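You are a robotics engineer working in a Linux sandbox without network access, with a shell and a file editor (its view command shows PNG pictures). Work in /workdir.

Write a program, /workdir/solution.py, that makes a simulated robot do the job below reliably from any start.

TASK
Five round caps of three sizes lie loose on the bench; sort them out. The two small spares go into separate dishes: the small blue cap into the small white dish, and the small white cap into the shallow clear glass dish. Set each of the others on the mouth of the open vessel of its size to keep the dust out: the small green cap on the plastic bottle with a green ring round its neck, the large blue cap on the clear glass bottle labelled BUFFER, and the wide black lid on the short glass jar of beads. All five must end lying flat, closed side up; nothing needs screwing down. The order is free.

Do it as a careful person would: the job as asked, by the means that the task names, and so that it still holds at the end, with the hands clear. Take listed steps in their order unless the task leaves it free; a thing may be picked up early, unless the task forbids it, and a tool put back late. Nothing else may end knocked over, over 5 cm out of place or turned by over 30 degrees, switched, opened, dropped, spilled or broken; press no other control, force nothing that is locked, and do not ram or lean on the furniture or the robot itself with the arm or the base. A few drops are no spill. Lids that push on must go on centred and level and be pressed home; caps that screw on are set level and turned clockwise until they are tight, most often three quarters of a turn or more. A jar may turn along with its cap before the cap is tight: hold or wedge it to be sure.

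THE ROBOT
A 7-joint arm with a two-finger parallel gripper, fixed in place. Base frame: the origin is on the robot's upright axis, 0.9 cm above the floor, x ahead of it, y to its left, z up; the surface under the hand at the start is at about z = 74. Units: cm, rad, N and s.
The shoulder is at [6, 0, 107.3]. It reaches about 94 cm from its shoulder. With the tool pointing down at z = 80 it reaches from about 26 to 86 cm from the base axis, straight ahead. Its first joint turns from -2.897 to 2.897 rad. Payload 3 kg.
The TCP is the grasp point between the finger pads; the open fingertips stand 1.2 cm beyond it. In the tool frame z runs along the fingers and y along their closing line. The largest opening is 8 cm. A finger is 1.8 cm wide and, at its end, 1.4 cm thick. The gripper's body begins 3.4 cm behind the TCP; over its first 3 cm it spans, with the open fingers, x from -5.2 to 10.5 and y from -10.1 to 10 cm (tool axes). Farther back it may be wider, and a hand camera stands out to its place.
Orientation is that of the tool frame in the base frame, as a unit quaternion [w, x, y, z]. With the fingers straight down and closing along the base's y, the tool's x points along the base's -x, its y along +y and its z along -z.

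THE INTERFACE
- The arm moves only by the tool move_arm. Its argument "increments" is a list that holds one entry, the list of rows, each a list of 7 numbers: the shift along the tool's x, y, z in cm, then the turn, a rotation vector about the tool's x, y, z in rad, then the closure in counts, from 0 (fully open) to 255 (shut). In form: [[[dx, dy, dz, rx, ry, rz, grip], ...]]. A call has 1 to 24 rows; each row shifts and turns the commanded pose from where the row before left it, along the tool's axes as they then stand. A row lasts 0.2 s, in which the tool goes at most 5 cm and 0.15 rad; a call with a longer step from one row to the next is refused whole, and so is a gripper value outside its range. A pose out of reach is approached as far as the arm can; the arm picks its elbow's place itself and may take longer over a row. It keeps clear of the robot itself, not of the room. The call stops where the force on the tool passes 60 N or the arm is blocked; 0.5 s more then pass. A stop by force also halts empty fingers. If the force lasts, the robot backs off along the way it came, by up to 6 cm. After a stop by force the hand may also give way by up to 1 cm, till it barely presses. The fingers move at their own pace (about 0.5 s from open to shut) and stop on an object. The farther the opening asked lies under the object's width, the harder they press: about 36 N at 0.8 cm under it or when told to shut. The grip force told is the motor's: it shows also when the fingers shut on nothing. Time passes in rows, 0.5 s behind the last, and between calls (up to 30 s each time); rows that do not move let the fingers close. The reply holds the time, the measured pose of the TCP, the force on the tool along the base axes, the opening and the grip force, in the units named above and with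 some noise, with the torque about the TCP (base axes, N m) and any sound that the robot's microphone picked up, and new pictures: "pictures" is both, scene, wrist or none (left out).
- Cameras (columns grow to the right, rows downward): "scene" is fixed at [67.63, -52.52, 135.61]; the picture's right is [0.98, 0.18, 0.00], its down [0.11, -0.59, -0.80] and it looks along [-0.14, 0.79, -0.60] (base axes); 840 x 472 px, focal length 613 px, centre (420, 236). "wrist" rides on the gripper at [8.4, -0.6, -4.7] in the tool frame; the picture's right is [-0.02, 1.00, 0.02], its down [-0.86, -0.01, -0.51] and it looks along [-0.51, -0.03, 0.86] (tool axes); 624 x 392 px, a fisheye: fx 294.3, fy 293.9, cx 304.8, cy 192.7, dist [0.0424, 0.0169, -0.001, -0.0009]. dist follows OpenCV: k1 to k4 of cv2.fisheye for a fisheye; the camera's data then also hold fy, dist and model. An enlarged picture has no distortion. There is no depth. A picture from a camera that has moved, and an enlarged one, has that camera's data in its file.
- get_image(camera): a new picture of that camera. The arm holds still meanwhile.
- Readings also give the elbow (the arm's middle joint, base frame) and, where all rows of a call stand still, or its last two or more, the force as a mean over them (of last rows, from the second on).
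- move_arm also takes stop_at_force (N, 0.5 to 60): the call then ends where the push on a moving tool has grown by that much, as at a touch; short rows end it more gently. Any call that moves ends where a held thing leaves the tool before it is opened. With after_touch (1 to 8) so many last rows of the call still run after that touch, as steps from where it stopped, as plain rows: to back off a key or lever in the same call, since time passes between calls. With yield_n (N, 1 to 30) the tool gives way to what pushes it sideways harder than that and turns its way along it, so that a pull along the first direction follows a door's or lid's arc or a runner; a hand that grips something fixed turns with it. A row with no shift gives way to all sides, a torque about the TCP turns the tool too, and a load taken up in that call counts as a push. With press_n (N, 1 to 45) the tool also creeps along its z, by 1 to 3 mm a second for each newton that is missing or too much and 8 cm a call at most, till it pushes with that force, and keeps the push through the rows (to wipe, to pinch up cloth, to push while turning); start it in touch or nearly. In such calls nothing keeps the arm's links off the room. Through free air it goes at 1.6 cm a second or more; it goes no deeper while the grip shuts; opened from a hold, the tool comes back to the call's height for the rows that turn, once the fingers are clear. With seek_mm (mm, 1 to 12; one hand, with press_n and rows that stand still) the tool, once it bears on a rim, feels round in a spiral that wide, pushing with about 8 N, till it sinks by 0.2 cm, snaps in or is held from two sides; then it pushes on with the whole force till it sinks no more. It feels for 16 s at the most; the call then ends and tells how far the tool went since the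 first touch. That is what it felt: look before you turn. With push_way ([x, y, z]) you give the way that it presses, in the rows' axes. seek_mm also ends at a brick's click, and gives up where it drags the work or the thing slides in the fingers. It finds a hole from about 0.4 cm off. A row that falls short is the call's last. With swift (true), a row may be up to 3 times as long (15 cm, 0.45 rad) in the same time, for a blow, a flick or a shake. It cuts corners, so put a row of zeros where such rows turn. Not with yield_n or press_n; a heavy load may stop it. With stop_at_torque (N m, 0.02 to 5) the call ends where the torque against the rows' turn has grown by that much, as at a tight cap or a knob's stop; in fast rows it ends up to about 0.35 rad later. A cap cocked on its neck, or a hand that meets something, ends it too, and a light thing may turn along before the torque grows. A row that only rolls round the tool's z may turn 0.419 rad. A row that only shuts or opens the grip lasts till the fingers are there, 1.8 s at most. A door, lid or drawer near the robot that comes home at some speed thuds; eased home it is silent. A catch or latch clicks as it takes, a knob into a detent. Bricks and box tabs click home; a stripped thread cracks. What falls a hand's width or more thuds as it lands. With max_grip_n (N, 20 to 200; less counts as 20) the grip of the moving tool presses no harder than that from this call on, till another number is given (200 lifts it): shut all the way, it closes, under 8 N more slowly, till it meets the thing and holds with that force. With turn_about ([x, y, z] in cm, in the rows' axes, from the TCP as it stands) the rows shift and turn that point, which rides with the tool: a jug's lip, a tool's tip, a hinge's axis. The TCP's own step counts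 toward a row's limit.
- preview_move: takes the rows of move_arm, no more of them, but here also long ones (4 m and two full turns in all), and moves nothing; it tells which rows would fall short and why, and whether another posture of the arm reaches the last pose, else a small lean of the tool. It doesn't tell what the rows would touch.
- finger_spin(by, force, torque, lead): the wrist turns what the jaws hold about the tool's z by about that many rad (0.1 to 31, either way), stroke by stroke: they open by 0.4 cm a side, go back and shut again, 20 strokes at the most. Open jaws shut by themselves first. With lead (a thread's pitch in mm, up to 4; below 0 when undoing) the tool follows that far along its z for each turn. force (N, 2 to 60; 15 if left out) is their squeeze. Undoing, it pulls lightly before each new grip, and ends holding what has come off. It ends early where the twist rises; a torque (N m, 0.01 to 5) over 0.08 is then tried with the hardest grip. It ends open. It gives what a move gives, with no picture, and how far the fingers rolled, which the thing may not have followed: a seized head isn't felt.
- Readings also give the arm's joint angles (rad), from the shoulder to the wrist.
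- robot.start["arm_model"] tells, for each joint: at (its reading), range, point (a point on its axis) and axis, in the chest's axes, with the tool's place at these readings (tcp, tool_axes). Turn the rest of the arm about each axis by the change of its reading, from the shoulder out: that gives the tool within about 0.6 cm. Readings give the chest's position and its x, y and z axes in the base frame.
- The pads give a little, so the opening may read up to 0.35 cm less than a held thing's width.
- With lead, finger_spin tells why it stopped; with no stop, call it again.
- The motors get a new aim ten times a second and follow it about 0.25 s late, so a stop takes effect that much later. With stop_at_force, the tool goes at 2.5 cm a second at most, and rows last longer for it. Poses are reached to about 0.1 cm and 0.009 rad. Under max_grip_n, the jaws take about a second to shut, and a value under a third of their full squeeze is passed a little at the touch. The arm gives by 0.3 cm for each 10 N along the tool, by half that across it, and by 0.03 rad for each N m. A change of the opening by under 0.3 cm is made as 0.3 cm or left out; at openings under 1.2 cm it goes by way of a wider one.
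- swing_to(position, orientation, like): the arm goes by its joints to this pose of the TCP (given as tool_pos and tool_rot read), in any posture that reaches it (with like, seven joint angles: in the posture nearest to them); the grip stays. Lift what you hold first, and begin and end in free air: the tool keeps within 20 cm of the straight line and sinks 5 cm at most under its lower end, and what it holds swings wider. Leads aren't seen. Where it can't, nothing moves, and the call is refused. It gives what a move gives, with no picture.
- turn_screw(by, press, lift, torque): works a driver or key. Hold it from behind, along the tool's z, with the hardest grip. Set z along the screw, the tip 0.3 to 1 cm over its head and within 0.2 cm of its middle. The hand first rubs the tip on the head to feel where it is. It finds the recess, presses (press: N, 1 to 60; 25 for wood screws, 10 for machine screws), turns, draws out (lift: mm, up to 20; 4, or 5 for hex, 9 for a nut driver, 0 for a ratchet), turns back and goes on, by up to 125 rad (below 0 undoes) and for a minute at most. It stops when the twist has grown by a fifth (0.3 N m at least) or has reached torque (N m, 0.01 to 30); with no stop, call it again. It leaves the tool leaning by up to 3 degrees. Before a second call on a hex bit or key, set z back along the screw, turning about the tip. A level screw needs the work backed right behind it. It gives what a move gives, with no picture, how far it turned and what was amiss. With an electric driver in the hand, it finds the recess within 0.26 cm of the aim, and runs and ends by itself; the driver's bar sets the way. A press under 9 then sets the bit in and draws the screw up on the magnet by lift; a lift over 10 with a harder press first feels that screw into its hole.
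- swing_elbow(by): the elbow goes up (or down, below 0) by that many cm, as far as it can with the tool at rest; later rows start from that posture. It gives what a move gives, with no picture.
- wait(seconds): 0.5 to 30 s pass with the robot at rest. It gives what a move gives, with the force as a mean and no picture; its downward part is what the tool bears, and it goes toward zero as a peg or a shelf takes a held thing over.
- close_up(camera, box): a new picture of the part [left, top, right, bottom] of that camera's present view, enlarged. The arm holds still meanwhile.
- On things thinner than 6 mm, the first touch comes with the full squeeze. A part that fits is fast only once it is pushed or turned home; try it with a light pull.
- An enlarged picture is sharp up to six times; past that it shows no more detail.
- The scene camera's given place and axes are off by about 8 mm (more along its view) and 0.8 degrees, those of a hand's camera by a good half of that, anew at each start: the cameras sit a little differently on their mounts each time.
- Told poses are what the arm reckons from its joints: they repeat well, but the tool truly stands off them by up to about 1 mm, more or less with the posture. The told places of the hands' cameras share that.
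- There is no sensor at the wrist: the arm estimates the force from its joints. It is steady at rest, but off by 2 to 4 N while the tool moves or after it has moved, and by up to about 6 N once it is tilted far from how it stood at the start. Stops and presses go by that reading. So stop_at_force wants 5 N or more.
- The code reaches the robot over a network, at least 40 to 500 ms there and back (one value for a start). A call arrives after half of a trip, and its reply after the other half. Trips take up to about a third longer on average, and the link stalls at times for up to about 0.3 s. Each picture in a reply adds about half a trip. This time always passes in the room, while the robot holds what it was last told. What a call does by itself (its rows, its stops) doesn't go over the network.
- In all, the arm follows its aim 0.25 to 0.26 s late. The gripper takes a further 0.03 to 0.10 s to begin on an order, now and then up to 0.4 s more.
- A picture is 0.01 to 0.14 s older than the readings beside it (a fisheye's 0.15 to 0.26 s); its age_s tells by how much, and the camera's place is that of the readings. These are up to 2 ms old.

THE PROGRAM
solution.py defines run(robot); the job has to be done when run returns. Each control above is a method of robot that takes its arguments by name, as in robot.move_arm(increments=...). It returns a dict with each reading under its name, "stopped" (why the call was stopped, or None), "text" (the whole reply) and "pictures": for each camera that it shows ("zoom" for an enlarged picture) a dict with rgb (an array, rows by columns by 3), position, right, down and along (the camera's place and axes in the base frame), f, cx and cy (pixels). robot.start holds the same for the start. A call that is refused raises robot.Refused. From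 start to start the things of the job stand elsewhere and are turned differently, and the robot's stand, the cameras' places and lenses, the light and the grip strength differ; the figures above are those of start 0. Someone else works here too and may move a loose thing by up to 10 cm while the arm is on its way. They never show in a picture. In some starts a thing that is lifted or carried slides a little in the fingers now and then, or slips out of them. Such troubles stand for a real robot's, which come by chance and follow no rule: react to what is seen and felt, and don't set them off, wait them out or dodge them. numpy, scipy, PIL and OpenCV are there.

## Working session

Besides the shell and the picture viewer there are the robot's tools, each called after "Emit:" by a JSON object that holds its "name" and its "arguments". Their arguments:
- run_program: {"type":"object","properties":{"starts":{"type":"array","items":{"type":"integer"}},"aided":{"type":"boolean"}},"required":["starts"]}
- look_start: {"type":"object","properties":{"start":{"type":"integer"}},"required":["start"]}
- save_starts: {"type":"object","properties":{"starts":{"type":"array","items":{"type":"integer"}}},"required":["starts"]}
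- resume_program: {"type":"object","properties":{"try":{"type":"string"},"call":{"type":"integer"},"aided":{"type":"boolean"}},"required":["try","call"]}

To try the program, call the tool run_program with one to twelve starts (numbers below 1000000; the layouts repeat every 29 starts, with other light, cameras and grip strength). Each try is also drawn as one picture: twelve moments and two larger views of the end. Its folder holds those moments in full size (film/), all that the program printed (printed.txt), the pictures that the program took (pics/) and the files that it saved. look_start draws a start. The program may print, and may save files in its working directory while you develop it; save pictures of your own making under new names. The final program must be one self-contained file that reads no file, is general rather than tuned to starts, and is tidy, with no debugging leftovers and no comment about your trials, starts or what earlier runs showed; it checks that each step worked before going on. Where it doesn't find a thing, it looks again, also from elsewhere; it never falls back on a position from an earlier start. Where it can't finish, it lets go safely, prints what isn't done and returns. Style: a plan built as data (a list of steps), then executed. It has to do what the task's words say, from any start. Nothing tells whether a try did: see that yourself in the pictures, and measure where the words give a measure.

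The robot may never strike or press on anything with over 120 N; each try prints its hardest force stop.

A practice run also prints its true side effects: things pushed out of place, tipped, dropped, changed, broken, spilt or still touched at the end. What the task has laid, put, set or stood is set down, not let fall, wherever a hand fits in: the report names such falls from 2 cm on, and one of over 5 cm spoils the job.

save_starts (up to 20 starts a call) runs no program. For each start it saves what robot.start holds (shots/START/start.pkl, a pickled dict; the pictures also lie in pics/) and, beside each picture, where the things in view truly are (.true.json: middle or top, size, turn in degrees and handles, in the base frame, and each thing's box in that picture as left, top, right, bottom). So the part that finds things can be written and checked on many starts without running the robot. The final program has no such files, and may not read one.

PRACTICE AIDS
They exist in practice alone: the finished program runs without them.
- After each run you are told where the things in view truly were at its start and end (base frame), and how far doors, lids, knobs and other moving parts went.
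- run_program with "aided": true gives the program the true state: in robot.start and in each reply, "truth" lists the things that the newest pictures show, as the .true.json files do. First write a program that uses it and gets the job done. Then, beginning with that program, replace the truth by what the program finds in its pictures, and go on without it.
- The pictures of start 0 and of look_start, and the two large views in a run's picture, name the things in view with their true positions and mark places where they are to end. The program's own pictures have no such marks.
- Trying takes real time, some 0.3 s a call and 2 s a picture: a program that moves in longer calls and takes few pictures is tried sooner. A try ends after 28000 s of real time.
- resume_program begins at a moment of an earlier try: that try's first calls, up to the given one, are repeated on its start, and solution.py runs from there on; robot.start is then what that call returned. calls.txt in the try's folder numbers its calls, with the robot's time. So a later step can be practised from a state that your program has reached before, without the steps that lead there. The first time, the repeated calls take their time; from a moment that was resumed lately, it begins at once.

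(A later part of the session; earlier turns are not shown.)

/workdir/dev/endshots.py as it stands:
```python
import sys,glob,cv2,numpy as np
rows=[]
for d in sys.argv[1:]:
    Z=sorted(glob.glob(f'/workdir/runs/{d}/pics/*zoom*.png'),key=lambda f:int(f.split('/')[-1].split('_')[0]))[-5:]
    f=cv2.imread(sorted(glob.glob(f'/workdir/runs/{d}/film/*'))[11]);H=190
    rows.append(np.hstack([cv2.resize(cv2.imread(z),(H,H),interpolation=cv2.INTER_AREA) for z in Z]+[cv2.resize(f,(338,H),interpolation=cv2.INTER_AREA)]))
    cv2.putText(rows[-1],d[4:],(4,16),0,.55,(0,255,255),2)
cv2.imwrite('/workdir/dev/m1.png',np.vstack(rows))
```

```bash
cd /workdir && cat solution.py
```

```text
"""Sorts five loose caps: two into dishes, three onto the mouths of their vessels.

Lengths are in cm and angles in rad, in the base frame unless told otherwise.
"""
from contextlib import suppress
from dataclasses import dataclass, field, replace
from functools import partial
from itertools import cycle

import cv2
import numpy as np
from scipy import ndimage
from scipy.spatial.transform import Rotation

UP = np.array([0.0, 0.0, 1.0])


class Trouble(Exception):
    """A step did not work out; the text tells why."""


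class Stopped(Trouble):
    """The robot ended a motion early."""


def wrap(angle):
    return (angle + np.pi) % (2 * np.pi) - np.pi


def turn(rotation_vector):
    return Rotation.from_rotvec(rotation_vector).as_matrix()


def heading(angle):
    """The level unit vector(s) at that bearing."""
    return np.stack([np.cos(angle), np.sin(angle), np.zeros_like(angle)], axis=-1)


def apart(a, b):
    """The level distance between places."""
    return np.linalg.norm(a[..., :2] - b[..., :2], axis=-1)


def at_height(place, height):
    return np.append(place[:2], height)


def tool_frame(reply):
    """The TCP's position and the tool's axes (as columns) in a reply."""
    w, x, y, z = reply["tool_rot"]
    return np.array(reply["tool_pos"], float), Rotation.from_quat([x, y, z, w]).as_matrix()


def tool_axes(yaw, tilt):
    """Tool axes with a level closing line; yaw is the bearing of the camera's side, which tilt raises."""
    yaw, tilt = np.broadcast_arrays(np.asarray(yaw, float), np.asarray(tilt, float))
    side, sin, cos = heading(yaw), np.sin(tilt)[..., None], np.cos(tilt)[..., None]
    x, z = cos * side + sin * UP, sin * side - cos * UP
    return np.stack([x, np.cross(z, x), z], axis=-1)


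def attitude(axes):
    """The yaw and tilt of these tool axes."""
    return np.arctan2(axes[..., 0, 1], -axes[..., 1, 1]), np.arctan2(axes[..., 2, 0], -axes[..., 2, 2])


# ---------------------------------------------------------------- the arm

FULL_OPENING = 8.0
FINGERTIP = 1.2          # how far the fingertips stand beyond the TCP
FINGER_HALF_WIDTH = 0.9
GRIP_FORCE = 25          # N; thin caps give in a harder grip
MOST_ROWS = 24
LEAST_REACH, EASY_REACH = 30.0, 70.0     # from the shoulder, with the hand upright

# Balls that enclose the forearm, which holds the wrist from one side: how far behind the wrist, how far aside, radius.
FOREARM = np.array([(0, -0.8, 5.2), (0, 2, 5.4), (0, 5, 5.4), (0, 8.5, 5.8), (5, 8, 5), (10, 8, 5), (15, 7, 5),
                    (19, 4, 5.8), (24, 1, 6.2), (29, 0, 6.2), (34, 0, 6.2)])


class Kinematics:
    """The arm's joint chain; works on many postures at once."""

    def __init__(self, start):
        model = start["arm_model"]
        origin, axes = np.array(start["chest position"]), np.array(start["chest axes"])
        self.at = np.array(model["at"])
        self.limits = np.array(model["range"])
        self.points = origin + np.array(model["point"]) @ axes
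        self.axes = np.array(model["axis"]) @ axes
        self.tcp = origin + np.array(model["tcp"]) @ axes
        self.tool = (np.array(model["tool_axes"]) @ axes).T
        self.shoulder = self.points[0]

    def polar(self, position):
        """Bearing and level distance from the shoulder."""
        offset = np.asarray(position)[..., :2] - self.shoulder[:2]
        return np.arctan2(offset[..., 1], offset[..., 0]), np.linalg.norm(offset, axis=-1)

    def point_at(self, bearing, distance, height):
        return np.append(self.shoulder[:2] + distance * heading(bearing)[:2], height)

    def roll(self, bearing, yaw):
        """About where the last joint stands for this yaw; 0 has the camera toward the shoulder."""
        middle = self.limits[6].mean()
        return middle + wrap(bearing + np.pi - yaw - middle)

    def forward(self, joints):
        """TCP, tool axes, joint points and joint axes for each row of joint angles."""
        rotation, shift = np.tile(np.eye(3), (len(joints), 1, 1)), np.zeros((len(joints), 3))
        points, axes = [], []
        for point, axis, change in zip(self.points, self.axes, (joints - self.at).T):
            points.append(rotation @ point + shift)
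            axes.append(rotation @ axis)
            rotation = rotation @ turn(change[:, None] * axis)
            shift = points[-1] - rotation @ point
        return rotation @ self.tcp + shift, rotation @ self.tool, np.stack(points, 1), np.stack(axes, 1)

    def solve(self, positions, yaws, tilts):
        """Elbow-up postures for the poses: the room left to the joint limits (below 0 if
        out of reach), and the joint angles."""
        goal = tool_axes(yaws, tilts)
        bearings, _ = self.polar(positions)
        joints = np.tile([0.0, 0.6, 0.0, 1.5, 0.0, 0.8, 0.0], (len(goal), 1))
        joints[:, 0], joints[:, 6] = bearings, self.roll(bearings, yaws)
        freedom = np.array([1, 1, 0.4, 1, 1, 1, 1])
        for _ in range(60):
            tcp, tool, points, axes = self.forward(joints)
            twist = Rotation.from_matrix(goal @ tool.transpose(0, 2, 1)).as_rotvec()
            error = np.hstack([(positions - tcp) / 30, twist])
            slopes = np.concatenate([np.cross(axes, tcp[:, None] - points) / 30, axes], 2) * freedom[:, None]
            gram = slopes.transpose(0, 2, 1) @ slopes + 1e-3 * np.eye(6)
            step = freedom * (slopes @ np.linalg.solve(gram, error[..., None]))[..., 0]
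            step /= np.maximum(1, np.abs(step).max(1, keepdims=True) / 0.2)
            joints = np.clip(joints + step, *self.limits.T)
        room = np.minimum(joints - self.limits[:, 0], self.limits[:, 1] - joints).min(1)
        return np.where(np.linalg.norm(error, axis=1) < 2e-3, room, -1.0), joints

    def forearm(self, joints):
        """The middles of the forearm's balls for each row of joint angles."""
        _, _, points, axes = self.forward(joints)
        return points[:, 4, None] - FOREARM[:, :1] * axes[:, 4, None] + FOREARM[:, 1:2] * axes[:, 5, None]

    def way(self, begin, end):
        """Positions, yaws and tilts from one (position, yaw, tilt) to another; where the straight
        way is out of reach, the hand turns upright and nearer by."""
        def eased(corner):
            bearing, distance = self.polar(corner)
            return np.array([*self.point_at(bearing, min(distance, EASY_REACH), corner[2]), corner[3], 0.0])

        def way_through(*corners):
            stages = [corners[0]]
            for old, new in zip(corners, corners[1:]):
                swing = wrap(self.polar(new)[0] - self.polar(old)[0]) - (new[3] - old[3])
                count = max(np.linalg.norm(new[:3] - old[:3]) / 2.5, np.hypot(swing, new[4] - old[4]) / 0.1)
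                stages += list(np.linspace(old, new, int(count) + 2)[1:])
            (bearings, distances), (_, _, heights, rolls, tilts) = self.polar(stages), np.transpose(stages)
            positions = list(map(self.point_at, bearings, np.maximum(distances, LEAST_REACH), heights))
            return np.array(positions), bearings + np.pi - rolls, tilts

        first, last = (np.array([*place, self.roll(self.polar(place)[0], yaw), tilt]) for place, yaw, tilt in (begin, end))
        straight = way_through(first, last)
        if abs(last[3] - first[3]) < 0.3 or self.solve(*straight)[0].min() > 0.15:
            return straight
        return way_through(first, eased(first), eased(last), last)


def box_points(xs, ys, zs, spacing=1.0):
    """Points over the faces of a box."""
    lines = [np.linspace(a, b, int(np.ceil(abs(b - a) / spacing)) + 1) for a, b in (xs, ys, zs)]
    grid = np.stack(np.meshgrid(*lines, indexing="ij"), -1)
    outer = np.ones(grid.shape[:3], bool)
    outer[1:-1, 1:-1, 1:-1] = False
    return grid[outer]


def hand_points(opening):
    """The outline of the gripper and its camera, in the tool frame."""
    jaw = opening / 2
    boxes = [((-2.1, 2.1), (-10.1, 10.1), (-3.4, -6.0)), ((-3.0, 3.0), (-10.2, 10.2), (-7.0, -14.5)),
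             ((-5.2, -3.0), (-1.7, 1.7), (-4.6, -10.0)), ((7.0, 10.5), (-2.2, 2.2), (-3.8, -5.0)),
             ((7.0, 11.6), (-2.2, 2.2), (-5.0, -8.0)),
             ((3.0, 8.0), (-1.0, 1.0), (-6.5, -10.0)), ((-4.4, 4.4), (-4.0, 4.0), (-11.0, -28.0))]
    for side in (-1, 1):
        boxes.append(((-0.9, 0.9), (side * jaw, side * (jaw + 1.4)), (FINGERTIP, -0.8)))
        boxes.append(((-1.1, 1.1), (side * jaw, side * (jaw + 2.7)), (-1.8, -3.4)))
    return np.vstack([box_points(*box, spacing=1.3) for box in boxes])


def finger_drop(tilt):
    """How far the lowest corner of the fingers lies under the TCP."""
    return FINGERTIP * np.cos(tilt) + FINGER_HALF_WIDTH * np.abs(np.sin(tilt))


def glide(begin, end, step):
    """Poses (position, axes) along the straight way from one pose to another, step cm apart at most."""
    shift, twist = end[0] - begin[0], Rotation.from_matrix(end[1] @ begin[1].T).as_rotvec()
    count = int(max(np.linalg.norm(shift) / step, np.linalg.norm(twist) / 0.11)) + 1
    return [(begin[0] + part * shift, turn(part * twist) @ begin[1]) for part in np.arange(1, count + 1) / count]


class Arm:
    """Moves the tool. Each motion starts from the measured pose and checks that it has arrived."""

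    def __init__(self, robot):
        self.robot = robot
        self.model = Kinematics(robot.start)
        self.reply = robot.start
        self.closure = 0

    @property
    def pose(self):
        return tool_frame(self.reply)

    @property
    def position(self):
        return self.pose[0]

    @property
    def axes(self):
        return self.pose[1]

    @property
    def width(self):
        return self.reply["width"]

    @property
    def holds_something(self):
        return self.closure == 255 and self.width > 1.0

    @property
    def yaw_and_tilt(self):
        return attitude(self.axes)

    def rows(self, poses):
        rows = []
        for (old_position, old_axes), (position, axes) in zip([self.pose, *poses], poses):
            twist = Rotation.from_matrix(old_axes.T @ axes).as_rotvec()
            rows.append([*map(float, (position - old_position) @ old_axes), *map(float, twist), self.closure])
        return [rows]

    def can_follow(self, poses):
        chosen = np.unique(np.linspace(0, len(poses) - 1, MOST_ROWS).round().astype(int))
        try:
            return "fall short" not in self.robot.preview_move(increments=self.rows([poses[i] for i in chosen]))["text"]
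        except self.robot.Refused:
            return False

    def follow(self, poses, **options):
        """Takes one row to each pose."""
        for first in range(0, len(poses), MOST_ROWS):
            part = poses[first:first + MOST_ROWS]
            self.reply = self.robot.move_arm(increments=self.rows(part), **options)
            if self.reply["stopped"]:
                raise Stopped(self.reply["stopped"])
            if np.linalg.norm(self.position - part[-1][0]) > 1.5 or np.linalg.norm(self.axes - part[-1][1]) > 0.05:
                raise Trouble("the arm fell short of its aim")

    def line(self, goal, axes=None, step=2.0, **options):
        self.follow(glide(self.pose, (goal, self.axes if axes is None else axes), step), **options)

    def through(self, stages):
        """Poses, a row apart, from the present one through the given ones."""
        poses = [self.pose]
        for stage in stages:
            poses += glide(poses[-1], stage, 2.6)
        return poses[1:]

    def rise_to(self, height):
        if self.position[2] < height - 0.5:
            self.line(at_height(self.position, height))

    def lower_to(self, goal):
        """Comes down to the goal, but stops at anything in the way."""
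        self.line(goal, step=0.5, stop_at_force=10)

    def home_in(self, goal):
        """Comes down to the goal, making up for the arm's offset on the last half centimetre."""
        self.lower_to(goal + 0.5 * UP)
        self.lower_to(goal)

    def feel_down(self, depth):
        """Sinks slowly by up to that depth, and tells whether something bears the tool."""
        try:
            self.line(self.position - depth * UP, step=0.16, stop_at_force=6)
        except Stopped:
            return True
        return False

    def wipe(self, place):
        """Goes gently to and fro at that place, across the closing line."""
        across = heading(self.yaw_and_tilt[0])
        with suppress(Stopped):
            for shift in (0, 0.5, -0.5, 0):
                self.line(place + shift * across, step=0.15, stop_at_force=12)

    def set_opening(self, opening):
        self.closure = int(round(255 * (1 - np.clip(opening / FULL_OPENING, 0, 1))))
        self.follow([self.pose] * 3, max_grip_n=GRIP_FORCE)

    def rest(self, seconds=0.5):
        self.reply = self.robot.wait(seconds=seconds)


# ---------------------------------------------------------------- things and pictures


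@dataclass(frozen=True)
class Kind:
    """The proportions of a round thing; its true size is measured."""
    form: str            # cap, bowl, dish or vessel
    colour: str          # how its outline stands out: blue, green, dark, faint or light
    radius: float        # of that outline: a cap's side, a dish's rim, the ring on a vessel's neck
    level: float         # height of the outline's middle over the bench
    depth: float = 0.0   # height of the outlined part
    band: float = 0.0    # width of the ring, where the outline is not filled
    top: float = 0.0     # height of the mouth
    girth: float = 0.0   # radius of the body
    sink: float = 0.0    # how far a cap goes down past the mouth


KINDS = {
    "small green cap": Kind("cap", "green", 1.67, 0.75, 1.5),
    "small blue cap": Kind("cap", "blue", 1.67, 0.75, 1.5),
    "large blue cap": Kind("cap", "blue", 2.2, 1.21, 2.42),
    "small white cap": Kind("cap", "light", 1.67, 0.75, 1.5),
    "black lid": Kind("cap", "dark", 2.54, 0.71, 1.42),
    "white dish": Kind("bowl", "light", 3.57, 2.1, top=2.2, girth=3.0, sink=1.8),
    "glass dish": Kind("dish", "faint", 4.125, 1.25, band=0.15, top=1.3, girth=4.1, sink=0.95),
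    "plastic bottle": Kind("vessel", "green", 1.68, 13.27, 0.2, band=0.3, top=14.8, girth=3.35, sink=0.92),
    "buffer bottle": Kind("vessel", "dark", 1.735, 12.76, band=0.26, top=12.7, girth=3.3, sink=1.44),
    "bead jar": Kind("vessel", "dark", 2.54, 7.25, 0.2, band=0.3, top=8.7, girth=3.0, sink=0.78),
}


@dataclass(frozen=True)
class Thing:
    """A thing as measured: the middle of its outline, its size against its kind's, and its axis.

    A cap's axis points to its closed side.
    """
    kind: Kind
    centre: np.ndarray
    scale: float
    axis: np.ndarray = field(default_factory=UP.copy)

    @property
    def radius(self):
        return self.kind.radius * self.scale

    @property
    def depth(self):
        return self.kind.depth * self.scale

    @property
    def foot(self):
        return self.centre[2] - self.kind.level * self.scale

    @property
    def mouth(self):
        return self.foot + self.kind.top * self.scale
< truncated lines 362-1156 >
...guess.flat:
                thing, support = or_askew(thing, support, views, self.bench.height, self.bench.scale)
            else:
                flat = replace(guess, scale=self.bench.scale).laid_flat()
                thing, support = max((thing, support), fit(flat, views, doubt(flat)), key=lambda pair: pair[1])
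        in_sight = find_edges(views[-1], thing, 0.3).sought > 30
        if support < 0.5 or (in_sight and fit(thing, views[-1:], doubt(thing), (0.3, 0.2, 0.12))[1] < 0.35):
            raise Trouble(f"the {name} is no longer where it was seen")
        self.bench.things[name], _ = fit(thing, views, doubt(thing), (0.4, 0.2, 0.12))
        return self.bench.things[name]

    def check_vessels(self):
        """Makes sure that the open vessels in sight stand where the hand's way was planned for."""
        view = self.eye.look(self.held)
        for name, thing in self.bench.things.items():
            steep = apart(thing.centre, view.position) < min(22, 1.5 * (view.position[2] - thing.mouth))
            if (thing.kind.form == "vessel" and steep and not self.bench.is_covered(thing)
                    and find_edges(view, thing, 0.6).sought > 60 and fit(thing, [view], doubts(0.5, 0.3))[1] < 0.3):
                raise Trouble(f"the {name} is no longer where it was seen")

    def check_grip(self):
        """Measures where the cap sits in the fingers now; tells whether it has kept its attitude."""
        cap, (x, _, z) = self.held, self.arm.axes.T
        view = self.eye.close_up(cap)
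        if not self.arm.holds_something:
            raise Trouble(f"the {self.grip.name} is not in the fingers")
        slid = [cap.shifted(0.4 * way) for way in (0, -UP, z, -x, x, -z, -2 * UP, 2 * z)]
        seen, support = best_fit(slid, [view], doubts(aside=0.25, height=0.25), (0.3, 0.2, 0.12))
        if support > 0.6:
            self.grip.cap, self.grip.pose = seen, self.arm.pose
        return support > 0.6

    def clings(self, released):
        """Whether the cap is seen to hang on one of the opened fingers, rather than where it was released."""
        cap = self.held
        view, play = self.eye.close_up(cap), self.arm.width / 2 - cap.radius
        _, staying = fit(released, [view], doubts(aside=0.1, height=0.1), (0.2, 0.12))
        for side in (-1, 1):
            guess = cap.shifted(side * play * self.arm.axes[:, 1])
            seen, support = fit(guess, [view], doubts(aside=0.3, height=0.3, lean=0.08), (0.4, 0.25, 0.12))
            if support > max(staying, 0.6) and np.linalg.norm(seen.centre - guess.centre) < 0.5:
                return True
        return False

    def lies_right(self, name, home_name):
        """Whether a close view shows the cap in or on its home, flat and closed side up."""
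        home = self.bench.known(home_name)
        cap = seated(self.bench.known(name), home)
        if apart(cap.centre, self.arm.position + LOOK_BACK * heading(self.arm.yaw_and_tilt[0])) > 3:
            bearing, distance = self.model.polar(cap.centre)
            viewpoint = self.model.point_at(bearing, np.clip(distance - 9, 44, 80), self.bench.travel_height + 2)
            self.travel(self.route(viewpoint, bearing, np.interp(distance, (50, 85), (0.3, 0.8))))
        view = self.eye.close_up(replace(cap, scale=cap.scale * max(1, home.radius / cap.radius - 0.7)))
        seen, support = best_fit(round_about(cap, 0.8, 1.7), [view], doubts(aside=0.6, height=0.3, lean=0.08))
        leeway = 0.35 if home.kind.form == "vessel" else home.radius - cap.radius + 0.2
        return (support > 0.68 and apart(seen.centre, cap.centre) < leeway and seen.flat
                and abs(seen.centre[2] - cap.centre[2]) < 0.6 * home.sink and hollowness(view, seen) < HOLLOW)

    def is_home(self, name, home_name):
        """Whether the cap has come to lie where it belongs."""
        cap, home = self.bench.known(name), self.bench.known(home_name)
        sunk = cap.flat and apart(cap.centre, home.centre) < home.radius and 0.5 < (home.mouth - cap.foot) / home.sink < 1.7
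        return sunk and (home.kind.form == "vessel" or self.lies_right(name, home_name))

    # ------------------------------------------------------------ handling

    def pick_up(self, name):
        """Goes to the cap and lifts it, unless it proves to lie otherwise than thought; tells which."""
        thought, views, bite, tilt = self.bench.known(name), [], self.approach.bite, self.approach.tilt
        yaw = self.go_over(partial(grip_point, thought, bite), tilt, self.approach.taking)
        self.arm.set_opening(opening_for(thought))
        cap = self.pinpoint(name, views)
        if not cap.on_edge and cap.upright == (hollowness(views[0], cap) > HOLLOW):
            cap = self.bench.things[name] = replace(cap, axis=-cap.axis)
        if cap.axis @ thought.axis < np.cos(0.2):
            return False
        self.come_down(grip_point(cap, bite, yaw, tilt) + (cap.half_height + 3) * UP)
        cap = self.pinpoint(name, views)
        self.arm.home_in(grip_point(cap, bite, yaw, tilt))
        self.arm.set_opening(0)
        if abs(self.arm.width - 2 * cap.radius) > 0.45:
            self.arm.set_opening(opening_for(cap))
            raise Trouble(f"the fingers did not close on the {name}")
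        self.grip = Grip(name, self.bench.things.pop(name), self.arm.pose)
        self.travel(glide(self.arm.pose, (self.arm.position + 2 * UP, self.arm.axes), 0.7))
        self.check_grip()
        return True

    def let_go(self, may_retake=True):
        """Opens the fingers and lifts them a little. A cap that comes along is wiped off on what bore it."""
        name, cap, place = self.grip.name, self.held, self.arm.position
        self.arm.set_opening(self.arm.width + RELEASE)
        for depth in (0.1, 0.2, 0.3):
            self.arm.line(place + 1.3 * UP, step=0.4)
            if not self.clings(cap):
                break
            self.arm.wipe(place - depth * UP)
        else:
            if may_retake:
                self.arm.set_opening(0)
                raise Trouble(f"the {name} clings to a finger")
        self.grip, self.bench.things[name] = None, cap
        self.arm.line(place + 4 * UP, step=0.7)

    def set_on_bench(self):
        """Lowers the held cap till the bench bears it, and lets go."""
        if not self.arm.feel_down(self.held.centre[2] - self.held.half_height - self.bench.height + 1.2):
            raise Trouble("the bench is not felt under the cap")
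        name, cap = self.grip.name, self.held
        self.let_go()
        axis = cap.axis * ((1, 1, 0) if cap.lean > 1.25 else UP)
        cap = replace(cap, axis=axis / np.linalg.norm(axis))
        self.bench.things[name] = replace(cap, centre=at_height(cap.centre, self.bench.height + cap.half_height))

    def lay_aside(self):
        """Lays the held cap on a free spot, where it can be turned or taken in another way."""
        cap, tilt, options = self.held, self.arm.yaw_and_tilt[1], []
        for spot in self.bench.free_spots(self.model):
            tool_at = partial(self.tool_for, spot + cap.half_height * UP)
            marks = self.planner.marks(tool_at, [tilt, *TURNING_TILTS[::2]], opening_for(cap), [])
            merit = 10 * min(marks[0].max(), ROOMY) + max(marks[1:].min(0).max(), -3) - 0.02 * apart(spot, cap.centre)
            options.append((merit, tool_at, marks[0]))
        _, tool_at, marks = max(options, key=lambda option: option[0])
        yaw = self.go_over(tool_at, tilt, marks, hover=2.0)
        self.come_down(tool_at(yaw, tilt) + 1.5 * UP)
        self.check_grip()
        self.set_on_bench()

    def tip_over(self):
        """Gives the held cap a quarter turn, as far as the camera stays clear of the bench, and sets it down."""
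        yaw, _ = self.arm.yaw_and_tilt
        for tilt in TURNING_TILTS[0] - np.radians(np.arange(90, 50, -1)):
            axes = tool_axes(yaw, tilt)
            cap = self.held.carried(self.arm.pose, (np.zeros(3), axes))
            if (hand_points(0) @ axes[2]).min() > cap.centre[2] - cap.half_height + 0.2:
                break
        self.travel(glide(self.arm.pose, (self.arm.position + UP, axes), 2.0))
        self.set_on_bench()

    def seat(self, home):
        """Lowers the held cap onto the middle of its home, and feels about there till it sinks in."""
        for shift in SEAT_TRIES:
            self.arm.line(self.arm.position + (home.mouth + 1.5 - self.held.foot) * UP)
            if not self.check_grip():
                raise Trouble("the cap sits askew in the fingers")
            rim = self.arm.position + on_mouth(self.held, home).centre - self.held.centre + shift
            with suppress(Stopped):
                self.arm.home_in(rim + 0.45 * UP)
                if not self.arm.feel_down(home.sink + 1.5):
                    raise Trouble("nothing is felt under the cap")
            if rim[2] - self.arm.position[2] > 0.62 * home.sink:
                return
        raise Trouble("the cap does not sink into place")

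    def free_hand(self):
        """Raises and opens the hand, after bringing a cap that it still holds back by the way it came."""
        if self.grip:
            with suppress(Stopped):      # the loss of a cap stops the first motion after it
                self.arm.line(self.arm.position + 0.3 * UP)
            self.arm.rest()
            if self.arm.holds_something:
                way_back = self.grip.trail[::-1]
                nearest = np.argmin([apart(position, self.arm.position) for position, _ in way_back])
                with suppress(Trouble):
                    self.arm.follow(self.arm.through(way_back[nearest:-2]))
                self.set_on_bench()
            self.grip = None
        self.arm.rise_to(self.bench.travel_height)
        if self.arm.closure:
            self.arm.set_opening(FULL_OPENING)

    # ------------------------------------------------------------ the steps

    def survey(self):
        """Finds all that is not yet done with; what does not show clearly is looked for from other places too."""
        self.free_hand()
        bench, first_time = self.bench, self.bench.height is None
        names = [name for name in KINDS if name not in (*self.placed, *self.placed.values())]
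        views = self.find_bench() if first_time else self.tour(FIRST_LOOKS + MORE_LOOKS, bench.travel_height + 6)
        bench.find(views, names, least_score=SURE)
        missing = [name for name in names if name not in bench.things]
        if missing:
            bench.map_clutter(views)
            views = self.tour(FIRST_LOOKS + MORE_LOOKS, bench.travel_height + 3, next(self.swings))
            bench.find(views, missing)
        elif first_time:
            bench.adjust(views)
        for name, home_name in GOALS:
            if name not in bench.things and KINDS[home_name].form == "vessel":
                bench.find_capped(views, name, home_name)
        bench.stands += [thing.centre for thing in bench.things.values()]
        bench.map_clutter(views)
        self.stale = False

    def take(self, name, home_name):
        """Picks the cap up, closed side up and in a grip that will do for its home."""
        self.free_hand()
        if self.stale:
            self.survey()
        if self.is_home(name, home_name):
            self.placed[name] = home_name
            return
        for _ in range(10):
            self.approach = self.planner.approach(name, home_name)
            if self.pick_up(name):
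                if not self.approach.remedy:
                    return
                getattr(self, self.approach.remedy)()
        raise Trouble(f"the {name} could not be taken the right way up")

    def put(self, name, home_name):
        """Carries the held cap to its home, sets it down and draws the hand up."""
        if name in self.placed:
            return
        home, views, shift, tilt = self.bench.known(home_name), [], self.approach.shift, self.arm.yaw_and_tilt[1]
        tool_at = partial(self.tool_for, seated(self.held, home).centre + shift)
        yaw = self.go_over(tool_at, tilt, self.approach.putting, hover=home.sink + HOVER)
        home = self.pinpoint(home_name, views)
        self.come_down(self.tool_for(on_mouth(self.held, home).centre + shift + HOVER * UP, yaw, tilt))
        home = self.pinpoint(home_name, views)
        if home.kind.form == "bowl" or shift.any():      # there the fingers have to stay over the rim
            self.check_grip()
            place = self.tool_for(home.centre + shift, yaw, tilt)
            self.arm.home_in(at_height(place, home.mouth + 0.2 + finger_drop(tilt)))
        else:
            self.seat(home)
        self.let_go(may_retake=home.kind.form != "vessel")
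        self.placed[name] = home_name
        self.travel(self.route(self.arm.position - LOOK_BACK * heading(yaw), yaw, tilt))

    def confirm(self, name, home_name):
        """Makes sure that a cap that was set down lies as it should."""
        self.free_hand()
        if name in self.placed and not self.lies_right(name, home_name):
            del self.placed[name]
            raise Trouble(f"the {name} is not seen to lie flat and closed side up at the {home_name}")

    def withdraw(self):
        """Brings the hand up and back, clear of everything."""
        self.free_hand()
        rest = self.model.point_at(self.model.polar(self.arm.position)[0], 48, self.bench.travel_height + 8)
        self.travel(self.route(rest, self.arm.yaw_and_tilt[0], 0.0))


# ---------------------------------------------------------------- the plan

GOALS = [("small blue cap", "white dish"), ("small white cap", "glass dish"), ("black lid", "bead jar"),
         ("large blue cap", "buffer bottle"), ("small green cap", "plastic bottle")]
MOST_ROUNDS = 9


def make_plan(goals):
    """The steps for these goals, each the name of a method of Job with its arguments."""
    sorting = [(action, goal) for goal in goals for action in ("take", "put", "confirm")]
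    review = [("confirm", goal) for goal in reversed(GOALS) if goal != goals[-1]]
    return [("survey", ())] + sorting + review + [("withdraw", ())]


def execute(plan, job):
    """Runs the steps; after one that fails, the others of its goal are left for the next round."""
    failed = []
    for action, goal in plan:
        try:
            if not goal or goal not in failed:
                getattr(job, action)(*goal)
        except (Trouble, job.arm.robot.Refused) as trouble:
            print(f"Step '{' '.join((action, *goal[:1]))}' failed: {trouble}")
            failed.append(goal)
            job.stale = True


def run(robot):
    job, goals = Job(robot), GOALS
    for _ in range(MOST_ROUNDS):
        execute(make_plan(goals), job)
        goals = [(cap, home) for cap, home in GOALS if cap not in job.placed]
        if not goals:
            print("All five caps are sorted.")
            return
    print("Not done: " + "; ".join(f"the {cap} is not on or in the {home}" for cap, home in goals))
```

```bash
cd /workdir && sed -n 78,125p runs/027_start4023/calls.txt; python3 - <<'E'
from PIL import Image
import glob
fs=['116_wrist','119_zoom','125_zoom','132_zoom','136_wrist','139_zoom','149_wrist','154_wrist']
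ims=[Image.open(f'/workdir/runs/027_start4023/pics/{f}.png').convert('RGB') for f in fs]
W,H=480,320
m=Image.new('RGB',(W*4,H*2))
for i,im in enumerate(ims):
    im.thumbnail((W,H)); m.paste(im,((i%4)*W,(i//4)*H))
m.save('/workdir/dev/m2.png')
E
python3 dev/endshots.py 027_start4009 027_start4013 027_start4024 027_start4025 027_start4026
```

```text
78 117.6 s wait
79 118.0 s get_image
80 118.8 s preview_move
81 121.6 s move_arm
82 123.1 s wait
83 123.6 s get_image
84 124.3 s preview_move
85 128.9 s move_arm
86 130.4 s wait
87 130.9 s get_image
88 161.7 s preview_move
89 167.5 s move_arm
90 170.1 s move_arm
91 171.6 s wait
92 172.1 s get_image
93 175.1 s move_arm
94 176.6 s wait
95 177.1 s close_up
96 179.2 s move_arm
97 185.0 s move_arm
98 187.4 s move_arm
99 188.9 s wait
100 189.5 s close_up
101 192.2 s move_arm
102 193.6 s move_arm
103 195.7 s move_arm
104 197.3 s move_arm
105 198.8 s wait
106 199.3 s close_up
107 200.2 s preview_move
108 204.0 s move_arm
109 205.5 s wait
110 206.0 s get_image
111 207.8 s wait
112 208.3 s close_up
113 210.7 s move_arm
114 211.9 s move_arm
115 213.4 s wait
116 215.6 s move_arm
117 217.7 s move_arm
118 218.3 s preview_move
119 223.1 s move_arm
120 224.6 s wait
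121 225.1 s get_image
122 225.9 s preview_move
123 228.3 s move_arm
124 229.8 s wait
125 230.5 s get_image
```

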